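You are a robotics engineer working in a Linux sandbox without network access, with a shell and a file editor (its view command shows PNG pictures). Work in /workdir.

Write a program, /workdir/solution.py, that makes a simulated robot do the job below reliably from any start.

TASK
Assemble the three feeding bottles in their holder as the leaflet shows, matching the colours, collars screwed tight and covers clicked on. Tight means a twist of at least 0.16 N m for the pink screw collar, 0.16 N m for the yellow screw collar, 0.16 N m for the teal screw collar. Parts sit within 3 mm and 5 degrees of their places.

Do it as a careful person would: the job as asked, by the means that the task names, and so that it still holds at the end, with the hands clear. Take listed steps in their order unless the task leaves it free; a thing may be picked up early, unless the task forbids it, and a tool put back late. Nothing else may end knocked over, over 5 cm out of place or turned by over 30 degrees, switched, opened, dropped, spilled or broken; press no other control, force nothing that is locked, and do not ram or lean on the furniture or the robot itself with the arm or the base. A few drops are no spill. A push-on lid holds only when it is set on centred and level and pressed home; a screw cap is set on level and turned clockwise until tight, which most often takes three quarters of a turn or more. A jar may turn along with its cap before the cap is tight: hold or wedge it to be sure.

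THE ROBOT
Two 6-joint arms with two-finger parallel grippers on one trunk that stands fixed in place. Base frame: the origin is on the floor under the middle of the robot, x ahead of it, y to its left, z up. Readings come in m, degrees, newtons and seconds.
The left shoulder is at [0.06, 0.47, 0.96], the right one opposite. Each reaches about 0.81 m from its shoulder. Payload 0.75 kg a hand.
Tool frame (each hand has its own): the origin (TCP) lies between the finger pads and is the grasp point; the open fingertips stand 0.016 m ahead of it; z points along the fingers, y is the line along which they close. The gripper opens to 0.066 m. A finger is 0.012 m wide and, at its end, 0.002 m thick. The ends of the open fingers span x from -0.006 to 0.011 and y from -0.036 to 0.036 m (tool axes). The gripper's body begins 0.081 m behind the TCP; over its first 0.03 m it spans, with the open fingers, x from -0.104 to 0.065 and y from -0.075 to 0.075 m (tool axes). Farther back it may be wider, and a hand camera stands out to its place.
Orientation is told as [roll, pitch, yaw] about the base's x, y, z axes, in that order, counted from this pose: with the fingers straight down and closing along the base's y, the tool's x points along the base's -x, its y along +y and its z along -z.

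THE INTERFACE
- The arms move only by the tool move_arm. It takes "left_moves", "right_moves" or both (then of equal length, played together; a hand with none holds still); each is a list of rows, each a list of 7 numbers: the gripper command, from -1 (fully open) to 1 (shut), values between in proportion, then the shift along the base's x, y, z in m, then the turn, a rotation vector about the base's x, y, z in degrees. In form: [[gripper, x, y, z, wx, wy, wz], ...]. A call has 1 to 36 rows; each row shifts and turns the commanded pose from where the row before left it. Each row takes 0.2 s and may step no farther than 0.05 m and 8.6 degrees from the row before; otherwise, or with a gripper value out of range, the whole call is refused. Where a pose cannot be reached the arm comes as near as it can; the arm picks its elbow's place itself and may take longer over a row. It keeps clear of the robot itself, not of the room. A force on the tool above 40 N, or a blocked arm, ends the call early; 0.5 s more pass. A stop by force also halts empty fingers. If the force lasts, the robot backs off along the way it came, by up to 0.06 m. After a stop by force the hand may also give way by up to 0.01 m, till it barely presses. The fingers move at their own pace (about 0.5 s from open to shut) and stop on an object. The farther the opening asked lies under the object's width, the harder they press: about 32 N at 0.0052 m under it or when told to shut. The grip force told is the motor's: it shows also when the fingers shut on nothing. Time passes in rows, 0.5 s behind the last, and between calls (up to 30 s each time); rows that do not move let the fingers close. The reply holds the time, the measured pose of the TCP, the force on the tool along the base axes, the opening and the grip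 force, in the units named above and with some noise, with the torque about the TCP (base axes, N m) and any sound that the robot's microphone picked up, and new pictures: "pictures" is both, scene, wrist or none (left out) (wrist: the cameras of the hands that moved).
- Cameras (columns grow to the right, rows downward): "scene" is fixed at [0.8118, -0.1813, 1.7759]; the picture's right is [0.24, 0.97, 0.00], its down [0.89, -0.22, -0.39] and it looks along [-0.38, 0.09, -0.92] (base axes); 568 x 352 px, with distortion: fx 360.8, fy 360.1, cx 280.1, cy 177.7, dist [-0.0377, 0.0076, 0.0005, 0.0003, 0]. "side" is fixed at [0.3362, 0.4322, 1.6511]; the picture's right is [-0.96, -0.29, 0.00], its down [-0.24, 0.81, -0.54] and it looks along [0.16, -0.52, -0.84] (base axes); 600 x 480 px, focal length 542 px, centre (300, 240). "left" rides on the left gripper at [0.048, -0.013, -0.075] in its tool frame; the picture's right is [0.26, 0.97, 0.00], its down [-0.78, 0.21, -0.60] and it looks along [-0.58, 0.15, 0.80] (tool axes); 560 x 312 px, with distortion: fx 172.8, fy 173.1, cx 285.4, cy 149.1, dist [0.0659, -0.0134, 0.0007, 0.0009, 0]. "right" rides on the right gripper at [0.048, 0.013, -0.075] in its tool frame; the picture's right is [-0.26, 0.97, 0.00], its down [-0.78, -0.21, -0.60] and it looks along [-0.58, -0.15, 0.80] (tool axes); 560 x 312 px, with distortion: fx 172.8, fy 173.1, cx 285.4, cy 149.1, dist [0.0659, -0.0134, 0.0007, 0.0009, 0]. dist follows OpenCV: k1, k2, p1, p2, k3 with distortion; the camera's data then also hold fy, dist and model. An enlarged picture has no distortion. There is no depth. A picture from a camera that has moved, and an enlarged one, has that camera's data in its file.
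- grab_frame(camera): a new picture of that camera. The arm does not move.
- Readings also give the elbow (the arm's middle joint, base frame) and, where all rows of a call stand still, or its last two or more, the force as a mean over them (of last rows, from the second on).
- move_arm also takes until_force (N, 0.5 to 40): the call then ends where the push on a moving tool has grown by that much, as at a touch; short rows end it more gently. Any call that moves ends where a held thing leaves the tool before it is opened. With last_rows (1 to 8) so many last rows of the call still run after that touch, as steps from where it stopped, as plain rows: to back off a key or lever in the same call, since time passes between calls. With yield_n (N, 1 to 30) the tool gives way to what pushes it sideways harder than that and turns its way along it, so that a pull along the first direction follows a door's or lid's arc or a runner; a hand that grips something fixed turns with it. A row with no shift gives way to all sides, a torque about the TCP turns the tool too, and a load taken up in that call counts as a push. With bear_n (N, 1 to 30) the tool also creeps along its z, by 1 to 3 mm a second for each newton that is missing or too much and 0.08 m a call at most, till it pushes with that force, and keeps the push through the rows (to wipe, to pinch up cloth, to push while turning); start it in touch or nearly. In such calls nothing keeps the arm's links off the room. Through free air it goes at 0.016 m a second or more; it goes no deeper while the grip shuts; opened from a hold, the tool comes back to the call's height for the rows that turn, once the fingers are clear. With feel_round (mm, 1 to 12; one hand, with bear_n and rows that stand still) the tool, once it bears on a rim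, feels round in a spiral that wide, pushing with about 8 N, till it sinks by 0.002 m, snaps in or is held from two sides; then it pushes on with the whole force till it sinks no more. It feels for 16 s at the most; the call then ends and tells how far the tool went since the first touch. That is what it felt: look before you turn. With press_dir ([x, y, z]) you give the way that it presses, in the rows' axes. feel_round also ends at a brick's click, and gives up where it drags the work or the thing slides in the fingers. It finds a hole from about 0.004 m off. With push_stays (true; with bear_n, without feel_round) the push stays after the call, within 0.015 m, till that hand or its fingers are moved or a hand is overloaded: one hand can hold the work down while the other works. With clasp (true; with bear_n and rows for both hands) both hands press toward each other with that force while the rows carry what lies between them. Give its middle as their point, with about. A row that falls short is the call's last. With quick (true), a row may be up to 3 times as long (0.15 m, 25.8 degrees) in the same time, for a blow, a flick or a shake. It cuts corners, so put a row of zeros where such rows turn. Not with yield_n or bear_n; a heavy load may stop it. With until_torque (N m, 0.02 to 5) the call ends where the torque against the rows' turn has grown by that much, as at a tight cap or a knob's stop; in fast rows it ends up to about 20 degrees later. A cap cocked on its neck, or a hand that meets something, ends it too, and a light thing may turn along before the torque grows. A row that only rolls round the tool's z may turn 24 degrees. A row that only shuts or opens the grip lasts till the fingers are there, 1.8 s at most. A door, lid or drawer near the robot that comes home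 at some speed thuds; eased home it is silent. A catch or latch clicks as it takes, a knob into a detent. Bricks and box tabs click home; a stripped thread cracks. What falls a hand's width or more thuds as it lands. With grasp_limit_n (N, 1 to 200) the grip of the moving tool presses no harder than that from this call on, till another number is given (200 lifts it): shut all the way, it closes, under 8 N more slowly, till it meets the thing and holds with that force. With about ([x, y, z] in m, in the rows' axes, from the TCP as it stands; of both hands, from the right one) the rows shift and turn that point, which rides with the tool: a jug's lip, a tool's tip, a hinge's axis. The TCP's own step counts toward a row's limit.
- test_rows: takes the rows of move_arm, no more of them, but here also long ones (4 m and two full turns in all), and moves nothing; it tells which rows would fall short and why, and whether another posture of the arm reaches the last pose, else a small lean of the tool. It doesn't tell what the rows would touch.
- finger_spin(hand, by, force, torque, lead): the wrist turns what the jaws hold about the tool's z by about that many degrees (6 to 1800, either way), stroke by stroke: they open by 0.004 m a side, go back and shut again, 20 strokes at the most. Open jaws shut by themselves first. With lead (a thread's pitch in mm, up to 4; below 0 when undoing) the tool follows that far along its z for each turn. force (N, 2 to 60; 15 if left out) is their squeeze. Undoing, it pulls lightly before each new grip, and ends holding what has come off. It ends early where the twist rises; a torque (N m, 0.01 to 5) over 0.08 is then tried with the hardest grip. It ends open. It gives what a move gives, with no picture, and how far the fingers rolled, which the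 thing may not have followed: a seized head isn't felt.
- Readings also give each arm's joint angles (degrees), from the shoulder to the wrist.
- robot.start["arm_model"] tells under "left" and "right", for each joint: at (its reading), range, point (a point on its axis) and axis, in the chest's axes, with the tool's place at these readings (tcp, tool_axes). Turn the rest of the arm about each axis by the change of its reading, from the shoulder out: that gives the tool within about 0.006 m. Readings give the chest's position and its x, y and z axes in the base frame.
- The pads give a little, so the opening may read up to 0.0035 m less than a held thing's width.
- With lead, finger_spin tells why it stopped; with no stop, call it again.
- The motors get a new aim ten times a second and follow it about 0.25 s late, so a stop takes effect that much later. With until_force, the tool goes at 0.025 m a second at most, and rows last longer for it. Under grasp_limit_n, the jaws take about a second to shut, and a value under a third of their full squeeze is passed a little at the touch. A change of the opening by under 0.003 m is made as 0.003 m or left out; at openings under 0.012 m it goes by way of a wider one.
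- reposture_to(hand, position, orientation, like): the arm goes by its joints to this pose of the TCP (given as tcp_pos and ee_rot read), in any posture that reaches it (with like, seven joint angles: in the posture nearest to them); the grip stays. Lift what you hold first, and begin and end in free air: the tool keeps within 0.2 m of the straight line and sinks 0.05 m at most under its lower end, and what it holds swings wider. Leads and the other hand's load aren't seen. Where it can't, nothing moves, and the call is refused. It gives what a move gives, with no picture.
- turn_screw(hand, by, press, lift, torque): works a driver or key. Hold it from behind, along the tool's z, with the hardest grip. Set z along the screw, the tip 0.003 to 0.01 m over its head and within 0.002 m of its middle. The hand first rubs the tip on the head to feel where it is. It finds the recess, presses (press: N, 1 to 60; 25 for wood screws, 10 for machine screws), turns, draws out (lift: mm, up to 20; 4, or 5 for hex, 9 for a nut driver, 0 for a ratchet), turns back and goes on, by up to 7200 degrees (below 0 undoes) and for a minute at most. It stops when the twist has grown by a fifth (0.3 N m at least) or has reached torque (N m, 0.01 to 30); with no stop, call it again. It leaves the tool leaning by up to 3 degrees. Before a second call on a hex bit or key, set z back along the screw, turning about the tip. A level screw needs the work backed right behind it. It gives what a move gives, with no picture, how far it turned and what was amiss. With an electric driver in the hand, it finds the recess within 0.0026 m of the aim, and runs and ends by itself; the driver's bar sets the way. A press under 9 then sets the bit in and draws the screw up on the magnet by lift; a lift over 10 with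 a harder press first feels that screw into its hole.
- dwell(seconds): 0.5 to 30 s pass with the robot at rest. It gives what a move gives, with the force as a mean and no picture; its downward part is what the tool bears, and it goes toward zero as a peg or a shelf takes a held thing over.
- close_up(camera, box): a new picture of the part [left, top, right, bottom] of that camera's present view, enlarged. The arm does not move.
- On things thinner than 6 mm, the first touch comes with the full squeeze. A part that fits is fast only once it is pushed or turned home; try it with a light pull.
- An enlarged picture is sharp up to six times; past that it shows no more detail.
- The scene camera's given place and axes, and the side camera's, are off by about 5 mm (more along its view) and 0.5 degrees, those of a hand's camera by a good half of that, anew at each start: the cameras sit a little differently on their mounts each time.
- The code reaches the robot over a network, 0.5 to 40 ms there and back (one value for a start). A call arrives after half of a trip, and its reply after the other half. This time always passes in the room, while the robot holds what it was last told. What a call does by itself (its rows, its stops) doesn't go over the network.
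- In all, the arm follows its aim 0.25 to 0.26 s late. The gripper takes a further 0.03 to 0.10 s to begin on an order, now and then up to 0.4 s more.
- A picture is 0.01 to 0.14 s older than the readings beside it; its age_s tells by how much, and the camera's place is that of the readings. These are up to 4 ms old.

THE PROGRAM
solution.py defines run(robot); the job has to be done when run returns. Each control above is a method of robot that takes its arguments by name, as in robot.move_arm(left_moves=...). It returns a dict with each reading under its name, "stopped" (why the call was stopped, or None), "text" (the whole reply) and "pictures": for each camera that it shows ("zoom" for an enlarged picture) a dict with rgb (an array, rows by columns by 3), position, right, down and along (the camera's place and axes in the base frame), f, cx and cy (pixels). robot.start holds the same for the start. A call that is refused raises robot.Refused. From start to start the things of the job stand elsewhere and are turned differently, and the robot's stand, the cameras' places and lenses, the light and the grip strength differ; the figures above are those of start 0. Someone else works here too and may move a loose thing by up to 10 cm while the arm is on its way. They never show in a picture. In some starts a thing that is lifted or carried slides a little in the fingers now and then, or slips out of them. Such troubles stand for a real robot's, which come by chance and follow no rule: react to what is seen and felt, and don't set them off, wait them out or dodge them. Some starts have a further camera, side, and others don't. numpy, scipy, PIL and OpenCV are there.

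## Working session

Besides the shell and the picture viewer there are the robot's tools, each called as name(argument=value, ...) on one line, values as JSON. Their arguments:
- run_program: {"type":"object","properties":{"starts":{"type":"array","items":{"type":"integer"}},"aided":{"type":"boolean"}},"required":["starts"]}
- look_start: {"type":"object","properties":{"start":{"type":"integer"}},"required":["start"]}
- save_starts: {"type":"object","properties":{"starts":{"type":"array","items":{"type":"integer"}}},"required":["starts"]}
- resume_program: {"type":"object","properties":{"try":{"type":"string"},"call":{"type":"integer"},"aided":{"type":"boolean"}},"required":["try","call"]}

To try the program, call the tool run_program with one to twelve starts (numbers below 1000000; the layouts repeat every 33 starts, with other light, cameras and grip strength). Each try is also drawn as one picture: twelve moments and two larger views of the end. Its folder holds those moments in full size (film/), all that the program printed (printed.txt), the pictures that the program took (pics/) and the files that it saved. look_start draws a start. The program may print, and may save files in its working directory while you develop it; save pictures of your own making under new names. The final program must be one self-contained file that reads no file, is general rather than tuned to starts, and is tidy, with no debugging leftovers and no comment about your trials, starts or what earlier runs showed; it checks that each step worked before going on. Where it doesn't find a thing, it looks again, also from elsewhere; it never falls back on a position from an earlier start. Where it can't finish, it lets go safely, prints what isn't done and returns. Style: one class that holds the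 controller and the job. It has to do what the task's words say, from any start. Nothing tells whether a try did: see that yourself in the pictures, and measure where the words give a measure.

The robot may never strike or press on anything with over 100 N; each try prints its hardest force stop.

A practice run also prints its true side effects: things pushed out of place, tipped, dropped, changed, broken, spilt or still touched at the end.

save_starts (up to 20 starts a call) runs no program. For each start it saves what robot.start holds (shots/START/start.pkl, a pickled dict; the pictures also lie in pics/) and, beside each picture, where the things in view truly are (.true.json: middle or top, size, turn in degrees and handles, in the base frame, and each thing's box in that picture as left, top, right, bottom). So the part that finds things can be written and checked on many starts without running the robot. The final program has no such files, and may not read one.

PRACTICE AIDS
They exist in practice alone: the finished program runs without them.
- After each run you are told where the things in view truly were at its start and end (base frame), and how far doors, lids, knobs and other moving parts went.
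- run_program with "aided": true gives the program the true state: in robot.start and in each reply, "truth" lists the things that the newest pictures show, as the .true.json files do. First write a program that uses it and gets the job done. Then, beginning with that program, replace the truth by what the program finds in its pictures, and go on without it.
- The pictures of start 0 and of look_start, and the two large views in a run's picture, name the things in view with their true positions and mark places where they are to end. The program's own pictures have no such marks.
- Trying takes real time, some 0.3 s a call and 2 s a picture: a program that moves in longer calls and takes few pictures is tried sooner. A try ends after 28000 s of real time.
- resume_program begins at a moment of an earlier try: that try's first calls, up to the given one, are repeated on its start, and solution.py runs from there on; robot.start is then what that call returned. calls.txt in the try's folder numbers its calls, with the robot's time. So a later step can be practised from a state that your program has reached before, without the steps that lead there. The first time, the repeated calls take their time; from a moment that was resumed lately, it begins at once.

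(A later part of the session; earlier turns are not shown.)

View /workdir/runs/025_start130/film.png

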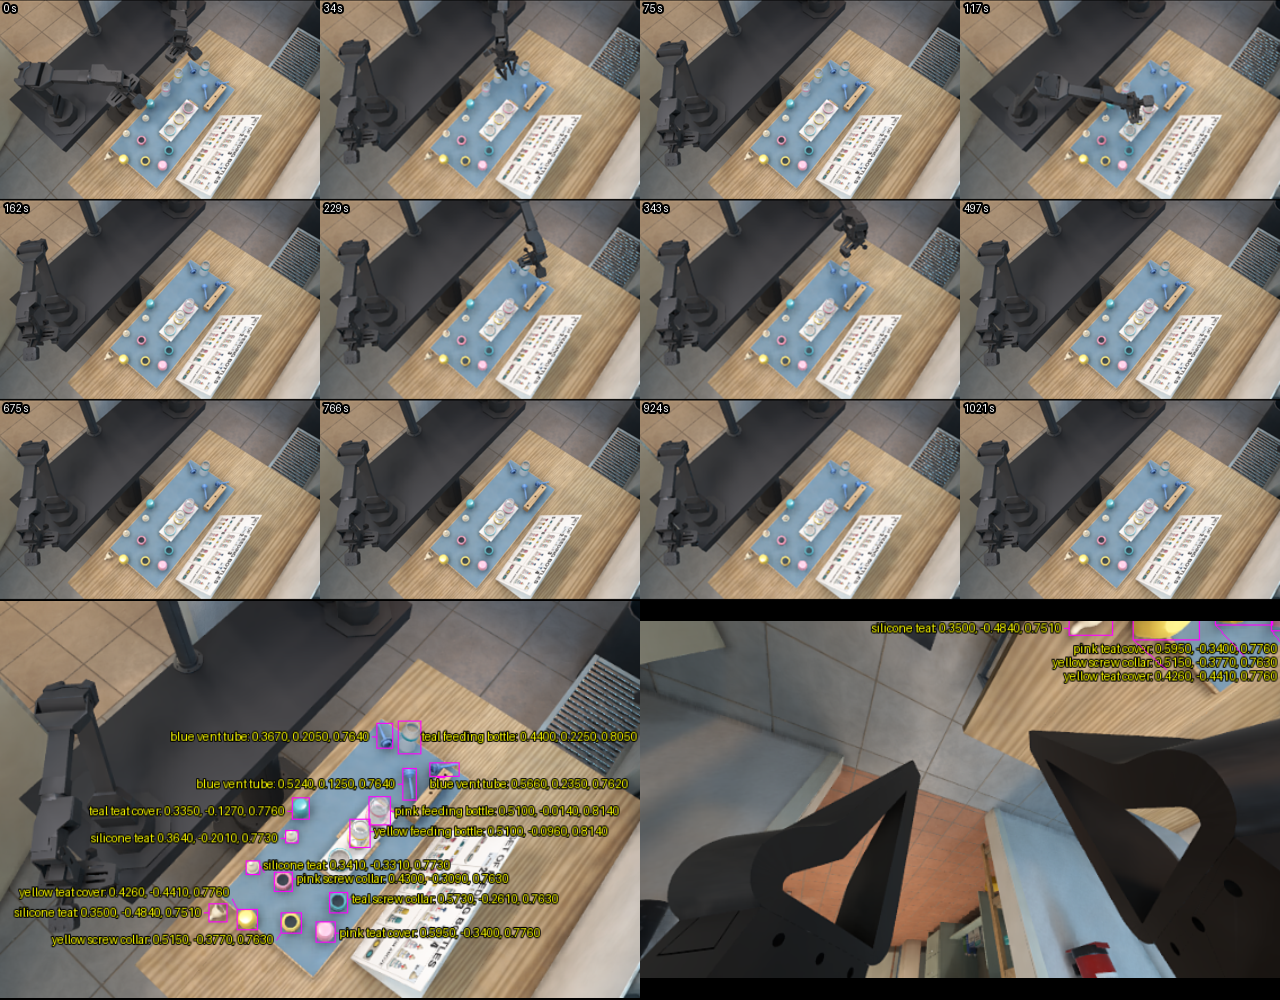

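```bash
cd /workdir/dev; cat src/40_vision.py
```

```text
# ---------------------------------------------------------------- pictures

def picture_pose(picture):
    left, _, right = np.linalg.svd(np.c_[picture["right"], picture["down"], picture["along"]])
    return frame(picture["position"], left @ right)


def lens_of(picture):
    return Record(f=np.array([picture["f"], picture.get("fy", picture["f"])]), dist=picture.get("dist"),
                  centre=np.array([picture["cx"], picture["cy"]]) - 0.5, size=np.array(picture["rgb"].shape[1::-1]))


def make_view(picture, gain, T):
    """A picture, colour balanced, with its lens and the camera's pose."""
    rgb = cv2.GaussianBlur(picture["rgb"].astype(np.float32), (0, 0), 0.7) * np.float32(gain)
    code = tint_code(rgb)
    seen = (1 - PAINT_ODDS[code, PAINT["dark"]]) * (picture["rgb"].max(-1) > 0)
    return Record(**vars(lens_of(picture)), T=T, rgb=rgb, code=code, seen=seen.astype(np.float32), doubt=0.0)


def stitch(pictures):
    """Enlarged pictures of one fixed camera joined into one; what none of them shows is black."""
    f = pictures[0]["f"]
    corners = np.array([(corner - [p["cx"], p["cy"]]) * f / p["f"]
                        for p in pictures for corner in (np.zeros(2), lens_of(p).size)])
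    centre = -corners.min(0)
    width, height = np.ceil(np.ptp(corners, axis=0)).astype(int)
    canvas = np.zeros((height, width, 3), np.uint8)
    for p in pictures:
        scale = f / p["f"]
        shift = centre - 0.5 - scale * lens_of(p).centre
        cv2.warpAffine(p["rgb"], np.c_[np.eye(2) * scale, shift], (width, height), canvas,
                       borderMode=cv2.BORDER_TRANSPARENT)
    return dict(pictures[0], rgb=canvas, cx=centre[0], cy=centre[1])


def depth(view, points):
    return (points - view.T[:3, 3]) @ view.T[:3, 2]


def project(view, points):
    local = (points - view.T[:3, 3]) @ view.T[:3, :3]
    xy = local[..., :2] / np.maximum(local[..., 2:], 1e-3)
    if view.dist is not None:
        k1, k2, p1, p2 = view.dist[:4]
        x, y = np.moveaxis(np.clip(xy, -2, 2), -1, 0)
        r2 = np.minimum(x * x + y * y, 4)
        xy = xy * (1 + r2 * (k1 + r2 * k2))[..., None] + np.stack(
            [2 * p1 * x * y + p2 * (r2 + 2 * x * x), p1 * (r2 + 2 * y * y) + 2 * p2 * x * y], -1)
    return xy * view.f + view.centre


def in_view(view, pixels, border=2):
    return ((pixels >= border) & (pixels < view.size - 1 - border)).all(-1)


def point_at_height(view, pixels, height):
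    """Where the sight lines through pixels of an undistorted view come down to a height."""
    rays = np.concatenate([(pixels - view.centre) / view.f, np.ones_like(pixels[..., :1])], -1) @ view.T[:3, :3].T
    return view.T[:3, 3] + rays * (height - view.T[2, 3]) / np.minimum(rays[..., 2:], -1e-3)


def sample(image, pixels):
    pixels = np.float32(np.clip(pixels, -1e4, 1e4))
    return cv2.remap(image, pixels[..., 0], pixels[..., 1], cv2.INTER_LINEAR, borderMode=cv2.BORDER_REPLICATE)


def paint_map(view, paint):
    return PAINT_ODDS[view.code, paint].astype(np.float32) * view.seen


def box_corners(middle, half):
    return middle + half * (np.indices((2, 2, 2)).reshape(3, -1).T * 2 - 1)


def hide(view, points, margin=2):
    """Mark what lies within the outline of the points as telling nothing."""
    if (depth(view, points) > 0.01).all():
        outline = cv2.convexHull(np.int32(np.clip(project(view, points), -1e4, 1e4)))
        cv2.fillConvexPoly(view.seen, outline, 0)
        cv2.polylines(view.seen, [outline], True, 0, 2 * margin)


# ---------------------------------------------------------------- fitting shapes to edges
# An edge table has a row for each point on an edge: place, tangent, way out, inner paint, outer paint.

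def blocked(shape, section, points, eye):
    """Whether that section of the shape hides each point from the eye, all in the shape's frame."""
    rays = unit(eye - points)
    nearest = ((shape.middle - points) * rays).sum(1)
    chord = shape.radius ** 2 + shape.height ** 2 / 4 - norm(points + rays * nearest[:, None] - shape.middle) ** 2
    half = np.sqrt(np.maximum(chord, 0))
    enter, leave = np.maximum(nearest - half, 0.5 * MM), np.minimum(nearest + half, norm(eye - points))
    result = leave > enter
    reach = enter[result, None] + (leave - enter)[result, None] * np.linspace(0, 1, 48) ** 1.3
    result[result] = section[section_cells(shape, points[result, None] + rays[result, None] * reach[..., None])].any(1)
    return result


def shape_edges(shape, eye, spacing):
    """Edge table of the outline, creases and colour borders that the eye sees of a turned shape."""
    rows = []
    distance, bearing = np.hypot(eye[0], eye[1]), np.arctan2(eye[1], eye[0])
    paints = np.where(shape.paint == PAINT["glass"], PAINT["any"], shape.paint)

    def add(radius, height, angle, tangent, out, inner, outer):
        cos, sin, one = np.cos(angle), np.sin(angle), np.ones_like(angle)
        way = [-sin, cos, 0 * one] if tangent is None else [tangent[0] * cos, tangent[0] * sin, tangent[1] * one]
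        rows.append(np.stack([radius * cos, radius * sin, height * one, *way, out[0] * cos, out[0] * sin,
                              out[1] * one, inner * one, outer * one], 1))

    for k, (corner, end, along, normal, paint) in enumerate(
            zip(shape.start, shape.end, shape.along, shape.normal, paints)):
        radius, height = corner
        if radius > 0:
            along0, normal0, paint0 = shape.along[k - 1], shape.normal[k - 1], paints[k - 1]
            angle = bearing + np.linspace(0, 2 * np.pi, int(2 * np.pi * radius / spacing) + 6, endpoint=False)
            sight = np.c_[distance * np.cos(angle - bearing) - radius, np.full(len(angle), eye[2] - height)]
            facing0, facing = (sight @ np.c_[normal0, normal] / np.hypot(distance, eye[2] - height)).T
            convex = along0 @ normal > 0
            rim, both = convex & (facing0 * facing < 0), (facing0 > 0.12) & (facing > 0.12)
            add(radius, height, angle[rim], None, unit(normal0 + normal),
                np.where(facing0[rim] > 0, paint0, paint), PAINT["other"])
            if paint0 != paint:
                add(radius, height, angle[both], None, unit(along0 + along) * (1 if paint0 > paint else -1),
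                    max(paint0, paint), PAINT["other"])
            elif convex and along0 @ along < 0.75:
                add(radius, height, angle[both], None, unit(normal0 + normal), paint, PAINT["any"])
        count = int(norm(end - corner) / spacing + 0.5)
        if normal[0] > 0.05 and count:
            cosine = (normal[0] * radius + normal[1] * (height - eye[2])) / (normal[0] * max(distance, 1e-6))
            if abs(cosine) < 1:
                place = corner + (end - corner) * np.tile((np.arange(count) + 0.5) / count, 2)[:, None]
                add(*place.T, bearing + np.repeat([1, -1], count) * np.arccos(cosine), along, normal, paint,
                    PAINT["other"])
    edges = np.vstack(rows)
    edges = edges[~blocked(shape, shape.section, edges[:, :3] + edges[:, 6:9] * 0.5 * MM, eye)]
    if shape.main_paint == PAINT["glass"] and eye[2] > 0.3 * distance:
        add(*GLASS_FLOOR, bearing + np.arange(2, 2 * np.pi - 2, spacing / GLASS_FLOOR[0]), None, (1, 0), PAINT["any"],
            PAINT["other"])
        edges = np.vstack([edges, rows[-1][~blocked(shape, shape.opaque, rows[-1][:, :3], eye)]])
    return edges


def unblocked(edges, T, eye, others):
    """The rows of an edge table (frame T) that no other body, given as (shape, pose), hides."""
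    for shape, pose in others:
        to_shape = inverse(pose) @ T
        points = apply(to_shape, edges[:, :3] + edges[:, 6:9] * 0.5 * MM)
        edges = edges[~blocked(shape, shape.opaque, points, apply(to_shape, eye))]
    return edges


def stack_edges(members, others=(), spacing=2 * MM):
    """Edge model of shapes on one axis, given as (shape, height), that other bodies may hide."""
    def edges(T, eye):
        tables = []
        for shape, height in members:
            table = shape_edges(shape, eye - UP * height, spacing)
            table[:, 2] += height
            mates = [(mate, T @ frame(UP * level)) for mate, level in members if mate is not shape]
            tables.append(unblocked(table, T, eye, mates))
        return unblocked(np.vstack(tables), T, eye, others)
    return edges


def squeezed(model, direction, share):
    """An edge model pressed to a share of its width along a direction."""
    def edges(T, eye):
        local = direction @ T[:3, :3]
        scale = np.eye(3) + (share - 1) * np.outer(local, local)
        table = model(T, np.linalg.solve(scale, eye))
        return np.c_[table[:, :3] @ scale, table[:, 3:6] @ scale, table[:, 6:]]
    return edges


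def rectangle_edges(middle, half, inner, outer):
    tables = []
    for axis, sign in ((0, 1), (0, -1), (1, 1), (1, -1)):
        out, tangent = sign * np.eye(3)[axis], np.eye(3)[1 - axis]
        places = middle + out * half[axis] + tangent * np.arange(0.003 - half[1 - axis], half[1 - axis], 0.006)[:, None]
        tables.append(np.c_[places, np.tile(np.r_[tangent, out, PAINT[inner], PAINT[outer]], (len(places), 1))])
    return np.vstack(tables)


def board_edges(T, eye):
    """Edge model of the mat, the holder's plate and its coloured rings."""
    tables = [rectangle_edges(-0.8 * MM * UP, (0.1568, 0.347), "mat", "wood"),
              rectangle_edges(HOLDER[0] + UP * HOLDER[1], HOLDER[1], "white", "mat")]
    for colour, place in RING_PLACES.items():
        ring = shape_edges(SHAPES["ring", colour], eye - place[:3, 3], 4 * MM)
        ring[:, :3] += place[:3, 3]
        tables.append(ring[ring[:, 9] == PAINT[colour]])
    return np.vstack(tables)


def match_edges(view, edges, T, reach):
    """Search across each model edge, up to reach pixels, for the picture's edge.

    Returns the points, their pixel shifts per metre, the offsets found, their weights, and which are in sight.
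    """
    points = apply(T, edges[:, :3])
    pixels = project(view, points)
    keep = in_view(view, pixels) & (depth(view, points) > 0.01)
    edges, points, pixels = edges[keep], points[keep], pixels[keep]
    if not len(edges):
        return None
    slope = np.stack([project(view, points + step) - pixels for step in np.eye(3) * 1e-4], -1) / 1e-4
    tangent = unit(np.einsum("nij,nj->ni", slope, edges[:, 3:6] @ T[:3, :3].T))
    across = np.c_[tangent[:, 1], -tangent[:, 0]]
    outward = np.einsum("ni,nij,nj->n", across, slope, edges[:, 6:9] @ T[:3, :3].T)
    across[outward < 0] *= -1
    step = max(0.7, reach / 14)
    offsets = np.arange(-int(reach / step) - 5, int(reach / step) + 6) * step
    line = pixels[:, None] + across[:, None] * offsets[:, None]
    colours = (sample(view.rgb, line + tangent[:, None]) + sample(view.rgb, line - tangent[:, None])) / 2
    seen, code, offsets = sample(view.seen, line), tint_code(colours), offsets[4:-4]
    inner, outer = edges[:, 9:10].astype(int), edges[:, 10:11].astype(int)
    inside = PAINT_ODDS[code, inner].astype(np.float32)
    outside = np.where(outer == PAINT["other"], 1 - 0.6 * inside * (inner > 0), 0.3 + 0.7 * PAINT_ODDS[code, outer])
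    fits = np.maximum(inside[:, :-8], inside[:, 2:-6]) * np.maximum(outside[:, 8:], outside[:, 6:-2])
    fits += view.doubt * (1 - fits)
    clear = np.minimum(seen[:, :-8], np.where(outer == PAINT["any"], 1, seen[:, 8:]))
    contrast = norm(colours[:, 2:] - colours[:, :-2])
    before, here, after = contrast[:, 2:-4], contrast[:, 3:-3], contrast[:, 4:-2]
    score = here / (here + 14) * fits * clear * ((here >= before) & (here > after) & (here > 2.5))
    best = np.arange(len(edges)), np.argmax(score * np.exp(-0.7 * (offsets / reach) ** 2), 1)
    bend = np.minimum(before[best] - 2 * here[best] + after[best], -1e-6)
    found = offsets[best[1]] + step * np.clip(0.5 * (before[best] - after[best]) / bend, -0.5, 0.5)
    return (points, np.einsum("ni,nij->nj", across, slope), found, np.where(score[best] > 0.08, score[best], 0),
            clear[:, len(offsets) // 2] > 0.5)


def align(views, model, T, pivot, spread, reaches, grain=0.0):
    """Move a model from pose T until its edges fit the views.

    spread: how far T may be off (3 shifts of the pivot, 3 turns); reaches: the search widths in pixels;
    grain: the size, in metres, of the errors that the model itself has.
    """
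    start, prior = T @ frame(pivot), np.diag(np.asarray(spread, float) ** -2)
    fit = Record(T=T, support=0.0, count=0, information=prior)
    for reach in reaches:
        matches = [match_edges(view, model(fit.T, apply(inverse(fit.T), view.T[:3, 3])), fit.T, reach)
                   for view in views]
        if not any(matches):
            break
        points, slope, offset, weight, clear = map(np.concatenate, zip(*filter(None, matches)))
        pose = fit.T @ frame(pivot)
        jacobian, moved, step = np.c_[slope, np.cross(points - pose[:3, 3], slope)], difference(pose, start), np.zeros(6)
        sharp = np.maximum(0.6, grain * norm(slope))
        for share in (0.6, 0.35, 0.2, 0.15):
            scale = np.maximum(share * reach, sharp)
            trust = weight / (1 + ((offset - jacobian @ step) / scale) ** 2) ** 2 / (8 * scale ** 2)
            information = jacobian.T @ (jacobian * trust[:, None]) + prior
            step = np.linalg.solve(information, jacobian.T @ (trust * offset) - prior @ moved)
        good = (weight > 0) & clear & (np.abs(offset - jacobian @ step) < 2 * sharp)
        fit = Record(T=displaced(pose, step) @ frame(-pivot), support=good.sum() / max(clear.sum(), 20),
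                     count=int(good.sum()), information=information)
    return fit


# ---------------------------------------------------------------- finding shapes by their colours

def stencil(shape, elevation):
    """How a shape looks from that many degrees above its equator: flat points, their paints and weights.

    Points with negative weights form a halo round it, where its paint should not be.
    """
    if elevation not in shape.stencils:
        sight = np.array([np.cos(elevation * DEG), 0, np.sin(elevation * DEG)])
        axes = np.array([[0, 1, 0], [-sight[2], 0, sight[0]]])
        facets = []
        for start, end, normal, paint in zip(shape.start, shape.end, shape.normal, shape.paint):
            lower, upper, normals = (circle(*ring, 24) for ring in (start, end, normal))
            for k in np.flatnonzero((normals + np.roll(normals, 1, 0)) @ sight > 0):
                facet = np.array([lower[k - 1], lower[k], upper[k], upper[k - 1]]) - shape.middle
                facets.append(((paint != shape.main_paint, facet.mean(0) @ sight), facet @ axes.T, paint))
        image = np.zeros((141, 141), np.uint8)
        for _, facet, paint in sorted(facets, key=lambda entry: entry[0]):
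            cv2.fillConvexPoly(image, np.int32((facet / MM + 70) * 16), int(paint), shift=4)
        gap = cv2.distanceTransform(np.uint8(image == 0), cv2.DIST_L2, 3)
        pitch = 4 if shape.main_paint == PAINT["glass"] else 3
< truncated lines 285-289 >
...in_paint),
                                     weights)
    return shape.stencils[elevation]


def likeness(views, shape, T, shifts=np.zeros((1, 3))):
    """For each shift of pose T: the area (mm^2) of colour that the shape explains, and that as a share."""
    middle, axis = apply(T, shape.middle), T[:3, 2]
    total, sight_share, area = 0, 0, 0
    for view in views:
        sight = unit(view.T[:3, 3] - middle)
        flat, paints, weights = stencil(shape, 6 * int(round(np.arcsin(np.clip(sight @ axis, -1, 1)) / (6 * DEG))))
        sideways = unit(np.cross(axis, sight) + 1e-9)
        pixels = project(view, middle + flat @ np.array([sideways, np.cross(sight, sideways)]) + shifts[:, None])
        columns, rows = np.moveaxis(np.clip(pixels + 0.5, 0, view.size - 1).astype(int), -1, 0)
        seen, body = view.seen[rows, columns] * in_view(view, pixels, 0), np.maximum(weights, 0)
        total = total + (seen * (PAINT_ODDS[view.code[rows, columns], paints] - 0.3 * (weights > 0))) @ weights
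        sight_share, area = sight_share + seen @ body / body.sum(), area + seen @ body
    return total / np.maximum(sight_share, 1), total / (0.7 * np.maximum(area, 300)) * np.minimum(2 * sight_share, 1)


def band_match(views, shape, poses):
    """How well the coloured band of a bottle at each pose covers its colour in any view: at best 1, if unseen 0.4."""
    turned = np.swapaxes(poses[:, :3, :3], 1, 2)
    points, outward = BAND[:, :3] @ turned + poses[:, None, :3, 3], unit(BAND[:, :3] * [1, 1, 0]) @ turned
    best = np.full(len(poses), np.nan)
    for view in views:
        pixels = project(view, points)
        facing = (outward * unit(view.T[:3, 3] - points)).sum(-1) > 0.2
        seen = facing * in_view(view, pixels) * sample(view.seen, pixels)
        hits = (seen * PAINT_ODDS[tint_code(sample(view.rgb, pixels)), shape.paint.max()]) @ BAND[:, 3]
        count = seen @ (BAND[:, 3] > 0)
        best = np.fmax(best, np.where(count > 2, (hits + 1.2) / (count + 3), np.nan))
    return np.nan_to_num(best, nan=0.4)


def grid_shifts(radius, pitch):
    line = np.arange(-round(radius / pitch), round(radius / pitch) + 1) * pitch
    shifts = np.stack(np.meshgrid(line, line, [0.0]), -1).reshape(-1, 3)
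    return shifts[norm(shifts) < radius + pitch / 2]


def search(views, kind, shape, place, radius, board):
    """For each way that the part can rest, its best pose near a place, as (area explained, pose), best first."""
    def best(anchor, headings, tilts, supports, shifts):
        options = []
        for heading in headings if tilts[0] % 180 else [0]:
            T = resting_pose(shape, anchor, heading, tilts, board, supports)
            scores = likeness(views, shape, T, shifts)[0]
            options.append((scores.max(), heading, frame(shifts[scores.argmax()]) @ T))
        return max(options, key=lambda option: option[0])

    def uneven(anchor, supports, span):
        return np.ptp(ground_height(apply(inverse(board), anchor + grid_shifts(span, span / 3)), supports)) > 0

    results = []
    for tilt, low, high in RESTS[kind]:
        leaning = 0 < tilt < 60
        supports = (BOARD, JIG, RACK) if leaning and kind == "tube" else (BOARD, JIG)
        props = supports[1:] if kind == "tube" else supports
        if leaning and not uneven(place, props, radius + 0.025):
            continue
        count = 24 if shape.height > 0.06 else 8 if leaning else 12
        pitch = 2 * np.pi / count
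        _, heading, T = best(place, np.arange(count) * pitch, [tilt], None, grid_shifts(radius, max(radius / 4, 5 * MM)))
        anchor = apply(T, shape.anchor)
        if leaning and not uneven(anchor, props, 0.025):
            continue
        score, _, T = best(anchor, heading + np.arange(-2, 3) * pitch / 3, np.arange(low, high + 1, 3),
                           supports if tilt % 180 else None, grid_shifts(8 * MM, 2 * MM))
        results.append((score, T))
    return sorted(results, key=lambda result: -result[0])


def blobs(view, paint, height, count):
    """Places at that height where a paint gathers, strongest first."""
    per_metre = view.f[0] / abs(view.T[2, 3] - height)
    size = int(per_metre * (0.04 if paint == PAINT["glass"] else 0.024)) | 1
    density = cv2.blur(paint_map(view, paint), (size, size))
    places = []
    for _ in range(count):
        _, peak, _, pixel = cv2.minMaxLoc(density)
        if peak < 0.15:
            break
        places.append(point_at_height(view, np.array(pixel, float), height))
        cv2.circle(density, pixel, int(1.2 * size), 0, -1)
    return places


def overlap(a, b):
    """Whether two parts would take up the same room."""
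    points = apply(inverse(b.T) @ a.T, np.vstack([a.shape.skin, a.shape.anchor]))
    return norm(a.T[:3, 3] - b.T[:3, 3]) < 0.2 and shape_distance(b.shape, points).min() < -7 * MM


def search_widths(views, place, widest):
    """Narrowing search widths in pixels, from so many mm down, for something at a place."""
    per_metre = max(view.f[0] / norm(view.T[:3, 3] - place) for view in views)
    return np.maximum(per_metre * MM * np.array([w for w in (9, 6, 4, 2.5, 1.5, 1) if w <= widest]), 2)


def sharpen(views, shape, T, spread, others=(), widest=6, squeeze=(UP, 1)):
    """A part's pose fitted to its edges, with measures of how well edges and colours agree."""
    fit = align(views, squeezed(stack_edges([(shape, 0)], others), *squeeze), T, shape.anchor, spread,
                search_widths(views, T[:3, 3], widest), 0.25 * MM)
    (area,), (share,) = likeness(views, shape, fit.T)
    support = fit.support
    if shape.main_paint == PAINT["glass"]:
        support *= np.interp(band_match(views, shape, fit.T[None])[0], (0, 0.5, 0.8), (0, 0.88, 1))
    return Record(shape=shape, T=fit.T, support=support, share=share, score=area * support, quality=share * support)


def centred(T, pads):
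    """The pose that a part takes when the finger pads close across its axis and square it between them."""
    axis, closing = T[:3, 2], pads[:3, 1]
    if abs(axis @ closing) > 0.6:
        return T
    nearest = T[:3, 3] + axis * ((pads[:3, 3] - T[:3, 3]) @ axis)
    squared = rotation(np.cross(axis, unit(axis - closing * (axis @ closing))))
    return frame(nearest + closing * ((pads[:3, 3] - nearest) @ closing), squared) @ frame(-nearest) @ T


def slid_poses(view, shape, T, pads):
    """Poses that a part may have slid or swung to between the finger pads, the likeliest by its colours first."""
    options = []
    for swing in np.arange(-90, 91, 7.5) * DEG:
        swung = pads @ turn(1, swing) @ inverse(pads) @ T
        axis = swung[:3, 2]
        along = (pads[:3, 3] - swung[:3, 3]) @ axis - np.arange(0, shape.height, 3 * MM)
        shifts = (along[:, None, None] * axis + np.arange(-12, 13, 3)[:, None] * MM * np.cross(axis, pads[:3, 1]))
        shifts = shifts.reshape(-1, 3)
        glass = shape.main_paint == PAINT["glass"]
        scores = band_match([view], shape, frame(shifts) @ swung) if glass else likeness([view], shape, swung, shifts)[0]
        options.append((scores.max(), frame(shifts[scores.argmax()]) @ swung))
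    return [pose for _, pose in sorted(options, key=lambda option: -option[0])]


def fit_held(view, kind, shape, T, gap, others):
    """The best fit of a part that a hand holds, expected at pose T. A teat is squashed by the fingers."""
    def better(best, starts, squashes):
        for start, squash in product(starts, squashes):
            find = sharpen([view], shape, start, [0.004] * 3 + [0.15] * 3, others, 4, (pads[:3, 1], squash))
            change = difference(respun(find.T, T) @ frame(shape.anchor), T @ frame(shape.anchor))
            find.merit = find.support - min(5 * norm(change[:3]) + 0.2 * norm(change[3:]), 0.1)
            if find.merit > best.merit:
                best, best.squash = find, squash
        return best

    pads = view.tool @ frame(UP * 0.008)
    pressed = np.minimum((gap / MM + 0.5) / np.array([30.2, 36.6]), 1)
    starts, T = [T], centred(T, pads)
    best = better(Record(merit=-1), starts + [T], pressed if kind == "teat" else [1])
    for enough, axis, swings, slides in ((0.92, 1, (-5, 5), (0,)), (0.8, 1, (-12, 0, 12), (-5, 5)),
                                         (0.8, 1, (-30, -20, 20, 30), (0,)), (0.6, 2, (-25, -12, 12, 25), (0,)),
                                         (0.6, 0, (-20, 20), (0,))):
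        if best.support < enough:
            best = better(best, [frame(UP * slide * MM) @ pads @ turn(axis, swing * DEG) @ inverse(pads) @ T
                                 for swing in swings for slide in slides], [best.squash])
    if best.support < 0.78:
        best = better(best, slid_poses(view, shape, T, pads)[:8], [best.squash])
    if kind == "teat":
        best = better(best, [best.T], best.squash + np.array([-0.025, 0.025, -0.05, 0.05]))
    return best


def rest_spread(T):
    return [0.006, 0.006, 0.004] + [0.06 if abs(T[2, 2]) > 0.999 else 0.2] * 3


def fit_part(views, kind, shape, place, radius, board, others=(), tries=2):
    """The part's best fitting poses near a place, found by colour and sharpened on its edges, best first."""
    options = search(views, kind, shape, place, radius, board)
    finds = [sharpen(views, shape, T, rest_spread(T), others) for score, T in options[:tries]
             if score > max(0.6 * options[0][0], 0) and likeness(views, shape, T)[1][0] > 0.15]
    return sorted(finds, key=lambda find: -find.score)


def find_parts(views, wanted, board):
    """All that may be one of the wanted (kind, colour) pairs in the views."""
    finds = []
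    for kind, colour in sorted(set(wanted), key=str):
        shape, places = SHAPES[kind, colour], []
        for view, height in product(views, {"bottle": (0.035,), "tube": (0.018, 0.076)}.get(kind, (0.018,))):
            for place in blobs(view, shape.main_paint, board[2, 3] + height, 3 if kind in ("collar", "cover") else 7):
                if all(norm((place - other)[:2]) > 0.015 for other in places):
                    places.append(place)
        for place in places:
            for find in fit_part(views, kind, shape, place, 0.03 if kind == "bottle" else 0.018, board)[:1]:
                find.kind, find.colour = kind, colour
                finds.append(find)
    return finds


def choose(finds, wanted):
    """The best finds for the wanted (kind, colour) pairs that can all be true together."""
    chosen, wanted = [], list(wanted)
    for find in sorted(finds, key=lambda find: -find.quality * find.score ** 0.5 if find.score > 0 else 0):
        if find.quality > 0.1 and (find.kind, find.colour) in wanted and not any(overlap(find, c) for c in chosen):
            wanted.remove((find.kind, find.colour))
            chosen.append(find)
    return chosen


# ---------------------------------------------------------------- the board and the leaflet

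def rough_board(view, height):
    """Pose of the blue mat in a view that need not be colour balanced."""
    pitch = 0.005
    ground = np.stack(np.meshgrid(np.arange(0.1, 0.95, pitch), np.arange(-0.7, 0.7, pitch), [height], indexing="ij"),
                      -1)[:, :, 0]
    pixels = project(view, ground)
    blue = np.float32(np.clip(10 * blueness(sample(view.rgb, pixels)), -1, 1) * in_view(view, pixels))
    cells = np.moveaxis(np.mgrid[-50:51, -80:81], 0, -1) * pitch
    options = []
    for yaw in np.arange(-15, 16, 2.5) * DEG:
        outside = (np.abs(cells @ turn(2, yaw)[:2, :2]) - BOARD[1][:2]).max(-1)
        kernel = np.select([outside < -0.03, outside < 0, outside < 0.025], [0.2, 1, -1]).astype(np.float32)
        _, score, _, (column, row) = cv2.minMaxLoc(cv2.filter2D(blue, -1, kernel, borderType=cv2.BORDER_CONSTANT))
        options.append((score, frame(ground[row, column]) @ turn(2, yaw)))
    return max(options, key=lambda option: option[0])[1]


def blueness(rgb):
    return (rgb[..., 2] - rgb[..., 0]) / (rgb.sum(-1) + 90)


def mat_colour(view, board):
    """The colour that the mat has in a view, or None if too little of it shows."""
    points = apply(board, np.moveaxis(np.mgrid[-0.14:0.14:0.01, -0.33:0.33:0.01, 0:1], 0, -1)[:, :, 0])
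    pixels = project(view, points)
    colours = sample(view.rgb, pixels)[in_view(view, pixels) & (depth(view, points) > 0) & (sample(view.seen, pixels) > 0.5)]
    if len(colours) < 100:
        return None
    return np.median(colours[blueness(colours) >= 0.5 * np.percentile(blueness(colours), 90)], 0)


def leaflet_points(rise, side):
    """Points on the sheet, from the middle of its lower edge."""
    rise, side = np.broadcast_arrays(rise, side)
    return np.stack([rise * np.cos(LEAFLET_SLOPE), side, rise * np.sin(LEAFLET_SLOPE)], -1).reshape(-1, 3)


def find_leaflet(views, board):
    """Pose of the lower edge of the leaflet that stands behind the board, or None."""
    height, half = LEAFLET_SIZE[0], LEAFLET_SIZE[1] / 2
    rise, side = np.linspace(0.008, 0.7 * height, 12)[:, None], np.linspace(0.008 - half, half - 0.008, 24)
    rim = np.vstack([leaflet_points(0.008, side), leaflet_points(rise, side[[0, -1]])])
    beside = np.vstack([leaflet_points(0, side) - [0.012, 0, 0], leaflet_points(rise, side[[0, -1]] * 1.1)])
    shifts = np.moveaxis(np.mgrid[0.16:0.34:0.005, -0.4:0.4:0.008, 0:1], 0, -1).reshape(-1, 3) - UP * BOARD_THICKNESS
    maps = [paint_map(view, PAINT["glass"]) + paint_map(view, PAINT["cream"]) / 2 - paint_map(view, PAINT["wood"])
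            for view in views]
    options = []
    for yaw in np.arange(-24, 25, 2) * DEG:
        scores = 0
        for view, whiteness in zip(views, maps):
            for points, sign in ((rim, 1), (beside, -1)):
                pixels = project(view, apply(board, apply(turn(2, yaw), points) + shifts[:, None]))
                scores = scores + sign * (sample(whiteness, pixels) * in_view(view, pixels)).mean(1)
        options.append((scores.max(), board @ frame(shifts[scores.argmax()]) @ turn(2, yaw)))
    score, pose = max(options, key=lambda option: option[0])
    return pose if score > 0.5 else None


def hide_surroundings(view, board, leaflet):
    """Leave out the holder, the leaflet and, beyond the table, all that has no strong colour."""
    pixels = np.moveaxis(np.mgrid[:view.size[0]:4.0, :view.size[1]:4.0], 0, -1).swapaxes(0, 1)
    ground = apply(inverse(board), point_at_height(view, pixels, board[2, 3] - BOARD_THICKNESS))
    table = cv2.resize(np.uint8((np.abs(ground - TABLE[0]) < TABLE[1])[..., :2].all(-1)), tuple(view.size.tolist()))
    view.seen *= np.maximum(table, sum(paint_map(view, PAINT[paint]) for paint in COLOURS + ("blue",)).clip(0, 1))
    hide(view, apply(board, box_corners(*HOLDER)))
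    for colour, place in RING_PLACES.items():
        hide(view, apply(board @ place, SHAPES["ring", colour].skin))
    if leaflet is not None:
        sheet = leaflet_points(np.array([[0], [LEAFLET_SIZE[0] + 0.02]]), np.array([-0.5, 0.5]) * LEAFLET_SIZE[1])
        hide(view, apply(leaflet, np.vstack([sheet, sheet * [1.7, 1, 0]])), 4)
```

```bash
cd /workdir/dev; cat src/60_job.py
```

```text
# ---------------------------------------------------------------- the controller and the job

class BottleJob:
    """Finds the parts, calibrates both arms with their cameras, and assembles the bottles step by step."""

    TABLE_HEIGHT_GUESS = 0.75
    PARKED = np.array([45, -35, 128, 0, 80, 0]) * DEG
    TURNS = turn(2, np.arange(0, 360, 7.5) * DEG)

    def __init__(self, robot):
        self.robot, self.reading = robot, robot.start
        self.arms = [self.make_arm(hand) for hand in HANDS]
        self.fixed_cameras = [Record(name=name, lens=lens_of(picture), T=picture_pose(picture), gain=None)
                              for name, picture in robot.start["pictures"].items() if name not in HANDS]
        self.board = self.leaflet = None
        self.loose = []
        self.stacks = {colour: [] for colour in COLOURS}
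        self.unsure, self.clicked = set(), False
        self.MISHAPS = (RuntimeError, ValueError, robot.Refused)

    def make_arm(self, hand):
        model = self.robot.start["arm_model"][hand]
        shoulder = np.add(self.robot.start["chest position"], model["point"][1])
        picture = self.robot.start["pictures"][hand]
        arm = Record(name=hand, side=np.sign(shoulder[1]), shoulder=shoulder, lens=lens_of(picture), gain=np.ones(3),
                     errors=np.zeros(15), sightings=[], lead=np.zeros(6), gap=FULL_GAP, held=None)
        arm.mount = inverse(self.read_pose(arm)) @ picture_pose(picture)
        arm.planned = arm.reached = self.joints(arm)
        return arm

    def note(self, *words):
        pass

    # ---- where the arms are

    def read_pose(self, arm):
        turned = Rotation.from_euler("xyz", self.reading[arm.name + "_ee_rot"], degrees=True).as_matrix()
        return frame(self.reading[arm.name + "_tcp_pos"], turned @ np.diag([-1.0, 1, -1]))

    def joints(self, arm):
        return solve_joints(frame(-arm.shoulder) @ self.read_pose(arm))

    def tool(self, arm, q=None, errors=None):
        """The tool's true pose for joint readings q (default: the present ones)."""
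        errors = arm.errors if errors is None else errors
        return frame(arm.shoulder + errors[6:9]) @ forward((self.joints(arm) if q is None else q) + errors[:6])

    def joints_for(self, arm, T):
        return solve_joints(frame(-arm.shoulder - arm.errors[6:9]) @ T) - arm.errors[:6]

    def camera_mount(self, arm, errors=None):
        errors = arm.errors if errors is None else errors
        return arm.mount @ frame(errors[9:12], rotation(errors[12:]))

    def finger_gap(self, arm):
        return self.reading[arm.name + "_finger_gap"]

    # ---- motion

    def command(self, arm, rows, **options):
        self.reading = self.robot.move_arm(**{arm.name + "_moves": rows}, **options)
        self.clicked |= any(word in self.reading["text"].partition("heard:")[2] for word in ("snap", "click"))
        return self.reading["stopped"]

    def follow(self, arm, path, blind=False, lead=None):
        """Lead the joints along a path, commanding each beyond its friction, or by a fixed lead.

        The path starts where the arm is measured to be or, if blind, where the last path ended.
        """
        last, ahead = arm.planned, arm.lead
        if not blind:
            last = self.joints(arm)
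            ahead = np.clip(ahead - (last - arm.reached), -dead_band(last), dead_band(last))
        aim, rows, stopped = forward(last + ahead), [], None
        grip = float(np.clip(1 - 2 * arm.gap / FULL_GAP, -1, 1))
        for q in path:
            ahead, last = np.clip(ahead + 10 * (q - last), -dead_band(q), dead_band(q)) if lead is None else lead, q
            step = difference(forward(q + ahead), aim)
            count = int(max(norm(step[:3]) / 0.049, norm(step[3:]) / (8.5 * DEG))) + 1
            rows += [[grip, *(step[:3] / count).tolist(), *(step[3:] / count / DEG).tolist()]] * count
            aim = forward(q + ahead)
        while rows and not stopped:
            stopped, rows = self.command(arm, rows[:36]), rows[36:]
        arm.reached = self.joints(arm)
        arm.planned, arm.lead = (arm.reached, np.zeros(6)) if stopped else (last, ahead)
        if stopped:
            raise RuntimeError(stopped)

    def move_joints(self, arm, corners, pace=1.0):
        """Go through joint-space corners, easing in and out."""
        corners = [self.joints(arm), *corners]
        path = np.vstack([np.linspace(a, b, 25) for a, b in zip(corners, corners[1:])])
        poses = forward(path)
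        steps = np.array([difference(a, b) for a, b in zip(poses[1:], poses)])
        cost = np.max([norm(steps[:, :3]) / 0.042, norm(steps[:, 3:]) / (7.5 * DEG),
                       np.abs(np.diff(path, axis=0)).max(1) / (9 * DEG)], 0) / pace
        rows = np.r_[0, np.cumsum(cost + 1e-6)]
        speeds = np.r_[0.4, 0.75, np.ones(max(int(rows[-1] - 1.5), 0)), 0.7, 0.4, 0.15, 0]
        marks = np.cumsum(speeds) / speeds.sum() * rows[-1]
        self.follow(arm, np.array([np.interp(marks, rows, joint) for joint in path.T]).T)

    def move_line(self, arm, T, step=0.012):
        start = self.tool(arm)
        way = difference(T, start)
        count = int(max(norm(way[:3]) / step, norm(way[3:]) / (min(4, step / MM) * DEG))) + 1
        self.move_through(arm, [displaced(start, way * k / count) for k in range(1, count + 1)])

    def move_through(self, arm, poses, forces=np.zeros(3), **options):
        """Lead the tool through poses while it exerts a force, or one for each pose."""
        path = self.joints_for(arm, np.array(poses))
        if np.isnan(path).any():
            raise RuntimeError("a pose is out of reach")
        forces = np.broadcast_to(forces, (len(path), 3))
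        self.follow(arm, [q + bend(q, force) for q, force in zip(path, forces)], **options)

    def settle(self, arm, T, sideways=0.7 * MM, upright=3 * MM, tries=4):
        """Correct until the tool is within these distances of T, sparing the shoulder, which sticks the most."""
        for _ in range(tries):
            q, error = self.joints(arm), difference(T, self.tool(arm))
            if self.bears(arm):
                error[2] = max(error[2], 0)
            level = abs(error[2]) < upright
            if level and norm(error[:2]) < sideways and norm(error[3:]) < 1.5 * DEG:
                break
            scale = np.array([0.2 * MM, 0.2 * MM, 2 * MM, 0.7 * DEG, 0.7 * DEG, DEG])
            damping = np.diag(1 / np.array([5, 0.08 if level else 5, 5, 5, 5, 5]) / DEG)
            self.follow(arm, [q + np.linalg.lstsq(np.vstack([jacobian_of(q) / scale[:, None], damping]),
                                                  np.r_[error / scale, np.zeros(6)], rcond=None)[0]])

    def bears(self, arm):
        """Whether the tool presses down on something, beyond what the joints' friction shows."""
        return self.reading[arm.name + "_ft_force"][2] > 7.5

    def relax(self, arm):
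        """Stop pressing: bring the command back to where the arm is."""
        self.follow(arm, [self.joints(arm)], blind=True, lead=np.zeros(6))

    def lift(self, arm, height):
        """Go straight up by a height, or as far as the arm reaches."""
        options = frame(UP * np.linspace(height, 0, 9)[:, None]) @ self.tool(arm)
        usable = self.joints_for(arm, options)[:, 2] > min(self.joints(arm)[2] - DEG, 24 * DEG)
        self.move_line(arm, options[np.argmax(usable)], 0.008)

    def set_gap(self, arm, gap, **options):
        arm.gap = gap
        if self.command(arm, [[1 - 2 * gap / FULL_GAP] + [0.0] * 6], **options):
            arm.planned, arm.reached, arm.lead = self.joints(arm), self.joints(arm), np.zeros(6)

    def travel(self, arm, goal):
        """Go to a posture by the lowest way that keeps clear of everything."""
        for other in self.arms:
            if other is not arm:
                self.park(other)
        self.go_clear(arm, goal)

    def park(self, arm):
        goal = self.PARKED * [arm.side, 1, 1, 1, 1, 1]
        if np.abs(self.joints(arm) - goal).max() > 6 * DEG:
            self.go_clear(arm, goal)

    def go_clear(self, arm, goal):
        start = self.joints(arm)
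        routes = [[goal]] if self.board is None else [
            [self.raised(arm, start, up), self.raised(arm, goal, down), goal]
            for up, down in ((0, 0), (0.04, 0.04), (0.09, 0.03), (0.03, 0.09), (0.09, 0.09), (0.15, 0.08),
                             (0.08, 0.15), (0.16, 0.16), (0.24, 0.24))]
        best = (-np.inf, routes[0])
        for route in routes if self.board is not None else ():
            corners = [start, *route]
            path = np.vstack([np.linspace(a, b, int(np.abs(b - a).max() / (1.5 * DEG)) + 2)
                              for a, b in zip(corners, corners[1:])])
            poses = self.tool(arm, path)
            room = self.clearance(poses, self.moving_points(arm), cap=0.04)
            away = [norm(poses[:, :3, 3] - poses[end, :3, 3]) for end in (0, -1)]
            wanted = np.min([np.full(len(room), 0.03), room[0] - 2 * MM + 0.2 * away[0],
                             room[-1] - 2 * MM + 0.2 * away[1]], 0)
            best = max(best, ((room - wanted).min(), route), key=lambda option: option[0])
            if best[0] >= 0:
                break
        self.move_joints(arm, best[1], 0.8 if arm.held else 1.0)

    def raised(self, arm, q, height):
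        """The posture with the tool that much higher, drawn toward the shoulder if need be."""
        T = frame(UP * height) @ self.tool(arm, q)
        inward = unit((arm.shoulder - T[:3, 3] + HAND_LENGTH * T[:3, 2]) * [1, 1, 0])
        options = self.joints_for(arm, frame(inward * np.arange(0, 0.2, 0.01)[:, None]) @ T)
        usable = np.flatnonzero(options[:, 2] >= min(q[2], 50 * DEG) - DEG)
        if height == 0 or not len(usable):
            return q
        higher = options[usable[0]]
        if higher[4] < 22 * DEG or np.abs(higher - q)[3:].max() > 45 * DEG:
            higher[3:] = q[3:]
        return higher

    # ---- keeping clear

    def ring_pose(self, colour):
        return self.board @ RING_PLACES[colour]

    def placed(self):
        return [part for stack in self.stacks.values() for part in stack]

    def bodies(self, without=()):
        """Shape and pose of every ring and every part that no hand holds."""
        parts = self.loose + self.placed()
        return ([(SHAPES["ring", colour], self.ring_pose(colour)) for colour in COLOURS]
                + [(part.shape, part.T) for part in parts if not any(part is other for other in without)])

    def moving_points(self, arm):
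        points = hand_points(self.finger_gap(arm) if arm.held else arm.gap)
        points[:, 4] = 1
        return np.vstack([points, self.load_points(arm)]) if arm.held else points

    def load_points(self, arm):
        load = apply(inverse(arm.held.grasp), arm.held.shape.skin[::2])
        return np.c_[load, np.tile([0, 1], (len(load), 1))]

    def clearance(self, poses, points, bodies=None, cap=0.02):
        """For each pose, the least room that the points (with their needs and weights) have to spare."""
        world = (points[:, :3] @ np.swapaxes(poses[:, :3, :3], 1, 2) + poses[:, None, :3, 3]).reshape(-1, 3)
        local = apply(inverse(self.board), world)
        room = local[:, 2] + BOARD_THICKNESS
        low = np.flatnonzero(local[:, 2] < 2 * RACK[1][2] + cap + 0.005)
        for box in (BOARD, JIG, RACK):
            room[low] = np.minimum(room[low], box_distance(local[low], *box))
        if self.leaflet is not None:
            far = np.flatnonzero(local[:, 0] > 0.1)
            sheet = apply(inverse(self.leaflet @ turn(1, -LEAFLET_SLOPE)), world[far])
            half = np.array([*LEAFLET_SIZE, 0.1]) / 2
            room[far] = np.minimum(room[far], box_distance(sheet, half * [1, 0, -1], half) - 0.004)
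        near = np.flatnonzero(world[:, 0] < 0.25)
        for arm in self.arms:
            for middle, half in ((arm.shoulder, (0.11, 0.11, 0.05)), (arm.shoulder * [1, 0, 0.5], (0.12, 0.62, 0.37))):
                room[near] = np.minimum(room[near], box_distance(world[near], middle, half))
        low = np.flatnonzero(local[:, 2] < 0.17 + cap)
        x, y = world[low, 0].copy(), world[low, 1].copy()
        for shape, T in self.bodies() if bodies is None else bodies:
            middle = apply(T, shape.middle)
            span = shape.radius + shape.height / 2 * np.abs(T[:2, 2]) + cap + 0.005
            near = low[(np.abs(x - middle[0]) < span[0]) & (np.abs(y - middle[1]) < span[1])]
            room[near] = np.minimum(room[near], shape_distance(shape, apply(inverse(T), world[near])))
        return np.minimum(((room.reshape(len(poses), -1) - points[:, 3]) * points[:, 4]).min(1), cap)

    # ---- cameras

    def enlarged(self, camera, box):
        box = np.clip(box, 0, np.tile(camera.lens.size, 2))
        return self.robot.close_up(camera=camera.name, box=box.round(1).tolist())["pictures"]["zoom"]

    def whole_picture(self, camera):
        return self.robot.grab_frame(camera=camera.name)["pictures"][camera.name]

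    def hand_view(self, arm, points=None, margin=0.012):
        """A view from the hand's camera, enlarged round the points if any are given. It carries the tool's pose."""
        if points is None:
            picture = self.whole_picture(arm)
        else:
            camera = Record(**vars(arm.lens), T=self.tool(arm) @ self.camera_mount(arm))
            pixels = np.clip(project(camera, points), 0, camera.size)
            border = margin * camera.f[0] / max(np.median(depth(camera, points)), 0.05) + 4
            half = camera.size / 2 * np.clip(((np.ptp(pixels, axis=0) + 2 * border) / camera.size).max(), 0.22, 1)
            middle = np.clip((pixels.min(0) + pixels.max(0)) / 2, half, camera.size - half)
            picture = self.enlarged(arm, np.r_[middle - half, middle + half])
        q = solve_joints(frame(-arm.shoulder) @ picture_pose(picture) @ inverse(arm.mount))
        view = make_view(picture, arm.gain, self.tool(arm, q) @ self.camera_mount(arm))
        view.q, view.tool, view.picture, view.doubt = q, self.tool(arm, q), picture, 0.3
        return view

    def register(self, view, spread, reaches):
        """Correct a view's camera pose on the board's edges. Returns the fit."""
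        fit = align([view], board_edges, self.board, apply(inverse(self.board), view.T[:3, 3]), spread, reaches)
        fit.camera = self.board @ inverse(fit.T) @ view.T
        return fit

    def find_board(self):
        """Take the board as the measure of all things, and place the fixed cameras by it."""
        views = []
        for camera in self.fixed_cameras:
            picture = self.whole_picture(camera)
            view = make_view(picture, 1, camera.T)
            guess = rough_board(view, self.TABLE_HEIGHT_GUESS) if self.board is None else self.board
            colour = mat_colour(view, guess)
            if colour is None:
                continue
            view = make_view(picture, MAT_RGB / colour, camera.T)
            fit = align([view], board_edges, guess, np.zeros(3), [0.02, 0.02, 0.03, 0.012, 0.012, 0.05],
                        [10, 7, 5, 3, 2, 2])
            self.note("board", camera.name, fit.support, fit.count)
            if fit.support > 0.35:
                if self.board is None:
                    self.board = frame(fit.T[:3, 3]) @ turn(2, np.arctan2(fit.T[1, 0], fit.T[0, 0]))
                view.T = camera.T = self.board @ inverse(fit.T) @ camera.T
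                camera.gain = MAT_RGB / colour
                views.append(view)
        self.fixed_cameras = [camera for camera in self.fixed_cameras if camera.gain is not None]
        if not views:
            raise RuntimeError("the work board is not to be seen")
        self.leaflet = find_leaflet(views, self.board)

    def track_board(self):
        """Follow the board, and what stands in the holder, if it has been shifted."""
        camera, corners = self.fixed_cameras[0], box_corners(*BOARD)
        fit = align([make_view(self.whole_picture(camera), camera.gain, camera.T)], board_edges, self.board,
                    np.zeros(3), [0.02, 0.02, 1e-5, 1e-5, 1e-5, 0.05], [10, 7, 5, 3, 2, 2])
        self.note("track", fit.support, difference(fit.T, self.board) / np.repeat([MM, DEG], 3))
        if fit.support > 0.35 and norm(apply(fit.T, corners) - apply(self.board, corners)).max() > 3 * MM:
            for part in self.placed():
                part.T = fit.T @ inverse(self.board) @ part.T
            self.board = fit.T

    def overview(self, camera):
        """The table round the board in one sharp view, joined from enlarged pictures."""
        lens = Record(**vars(camera.lens), T=camera.T)
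        area = apply(self.board, np.moveaxis(np.mgrid[-0.21:0.38:0.02, -0.6:0.61:0.02, -0.01:0.12:0.11], 0, -1))
        pixels = project(lens, area.reshape(-1, 3))
        pixels = pixels[in_view(lens, pixels)]
        zoom = np.clip(900 * norm(camera.T[:3, 3] - self.board[:3, 3]) / lens.f[0], 1.5, 3.5)
        tile = lens.size / zoom
        low, high = pixels.min(0), np.maximum(pixels.max(0) - tile, pixels.min(0))
        pictures = []
        for corner in np.stack(np.meshgrid(*(np.linspace(a, b, int(np.ceil((b - a) / (0.94 * size))) + 1)
                                             for a, b, size in zip(low, high, tile))), -1).reshape(-1, 2):
            if ((pixels > corner + 6) & (pixels < corner + tile - 6)).all(1).any():
                pictures.append(self.enlarged(camera, np.r_[corner, corner + tile]))
        view = make_view(stitch(pictures), camera.gain, camera.T)
        fit = self.register(view, [0.004] * 3 + [0.004] * 3, [5, 3, 2, 2])
        if fit.support > 0.25:
            view.T = camera.T = fit.camera
        hide_surroundings(view, self.board, self.leaflet)
        for part in self.placed():
            hide(view, apply(part.T, part.shape.skin))
        return view

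    def still_wanted(self):
        return [(kind, None if kind in ("tube", "teat") else colour)
                for colour in COLOURS for kind in STEPS[len(self.stacks[colour]):]]

    def survey(self, sought=None):
        """Find the parts that are not yet in the holder with the fixed cameras, and a sought kind with the hands' too."""
        for arm in self.arms:
            self.park(arm)
        self.track_board()
        views = [self.overview(camera) for camera in self.fixed_cameras]
        finds = find_parts(views, self.still_wanted(), self.board)
        for arm in self.arms if sought else ():
            for lookout in ((-0.1, 0.38, 0.3, 0, 15, 0), (-0.05, 0.12, 0.3, 0, 0, 0), (0, 0.25, 0.3, 0, 0, 150)):
                if self.look_from(arm, *lookout):
                    views.append(self.overview(Record(name=arm.name, lens=arm.lens, gain=arm.gain,
                                                      T=self.tool(arm) @ self.camera_mount(arm))))
        if sought:
            finds += find_parts(views, [pair for pair in self.still_wanted() if pair[0] == sought], self.board)
        self.loose = choose(finds, self.still_wanted())
        self.note("survey", views)

    def look_from(self, arm, x, y, z, tilt, swing, roll):
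        """Go to a place over the arm's side of the board, or as near as it reaches. Returns whether it could."""
        place = apply(self.board, np.array([x, arm.side * y, z]))
        outward = (place - arm.shoulder) * [1, 1, 0]
        T = tool_pose(place, np.arctan2(outward[1], outward[0]) + arm.side * swing * DEG, tilt * DEG,
                      arm.side * roll * DEG)
        options = self.joints_for(arm, frame(-outward * np.arange(0, 0.4, 0.02)[:, None]) @ T)
        usable = np.flatnonzero(options[:, 2] > 45 * DEG)
        if len(usable):
            self.travel(arm, options[usable[0]])
        return len(usable) > 0

    # ---- calibration

    def calibrate(self, arm):
        """Learn where the arm truly is from how its camera sees the board in several postures."""
        colours = []
        for lookout in ((-0.1, 0.2, 0.24, 0, 0, 0), (-0.12, 0.08, 0.21, 10, -30, -50), (-0.12, 0.1, 0.2, 35, -25, -130),
                        (-0.15, 0.05, 0.2, 25, 0, 0), (-0.1, 0.1, 0.2, 35, 20, 40), (-0.1, 0.22, 0.22, 20, 35, 70),
                        (-0.05, 0.15, 0.21, 45, 15, 140)):
            if self.look_from(arm, *lookout):
                view = self.hand_view(arm)
                colour = mat_colour(make_view(view.picture, 1, view.T), self.board)
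                if colour is not None:
                    colours.append(colour)
                    arm.gain = MAT_RGB / np.median(colours, 0)
                    self.add_sighting(arm, view)
        if len(arm.sightings) < 4:
            raise RuntimeError(f"the {arm.name} hand's camera does not make out the board")

    def add_sighting(self, arm, seen):
        """Add a view of the board to the arm's calibration."""
        fits = []
        for nod, pan in ((0, 0), (0.05, 0), (-0.05, 0), (0, 0.05), (0, -0.05))[:1 if len(arm.sightings) > 3 else 5]:
            view = make_view(seen.picture, arm.gain, seen.T @ turn(0, nod) @ turn(1, pan))
            fits.append(self.register(view, [0.02] * 3 + [0.06] * 3, [20, 14, 10, 6, 4, 3, 2, 2]))
        fit = max(fits, key=lambda fit: fit.count)
        self.note("sighting", arm.name, fit.count, fit.support, difference(fit.camera, seen.T) / np.repeat([MM, DEG], 3))
        if fit.count < 100 or fit.support < 0.4:
            return
        covariance = np.linalg.inv(fit.information) + np.diag(np.repeat([0.8 * MM, 0.15 * DEG], 3) ** 2)
        arm.sightings.append((seen.q, fit.camera, np.linalg.inv(np.linalg.cholesky(covariance))))
        spread = np.r_[np.array([1.5, 1.5, 1.5, 3, 3, 3]) * DEG, [0.015] * 3, [0.003] * 3, [0.35 * DEG] * 3]

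        def misfit(scaled):
            errors = scaled * spread
            mount = self.camera_mount(arm, errors)
            return np.concatenate([scaled] + [weight @ difference(self.tool(arm, q, errors) @ mount, camera)
                                              for q, camera, weight in arm.sightings])

        arm.errors = least_squares(misfit, arm.errors / spread, loss="soft_l1", f_scale=2).x * spread
```

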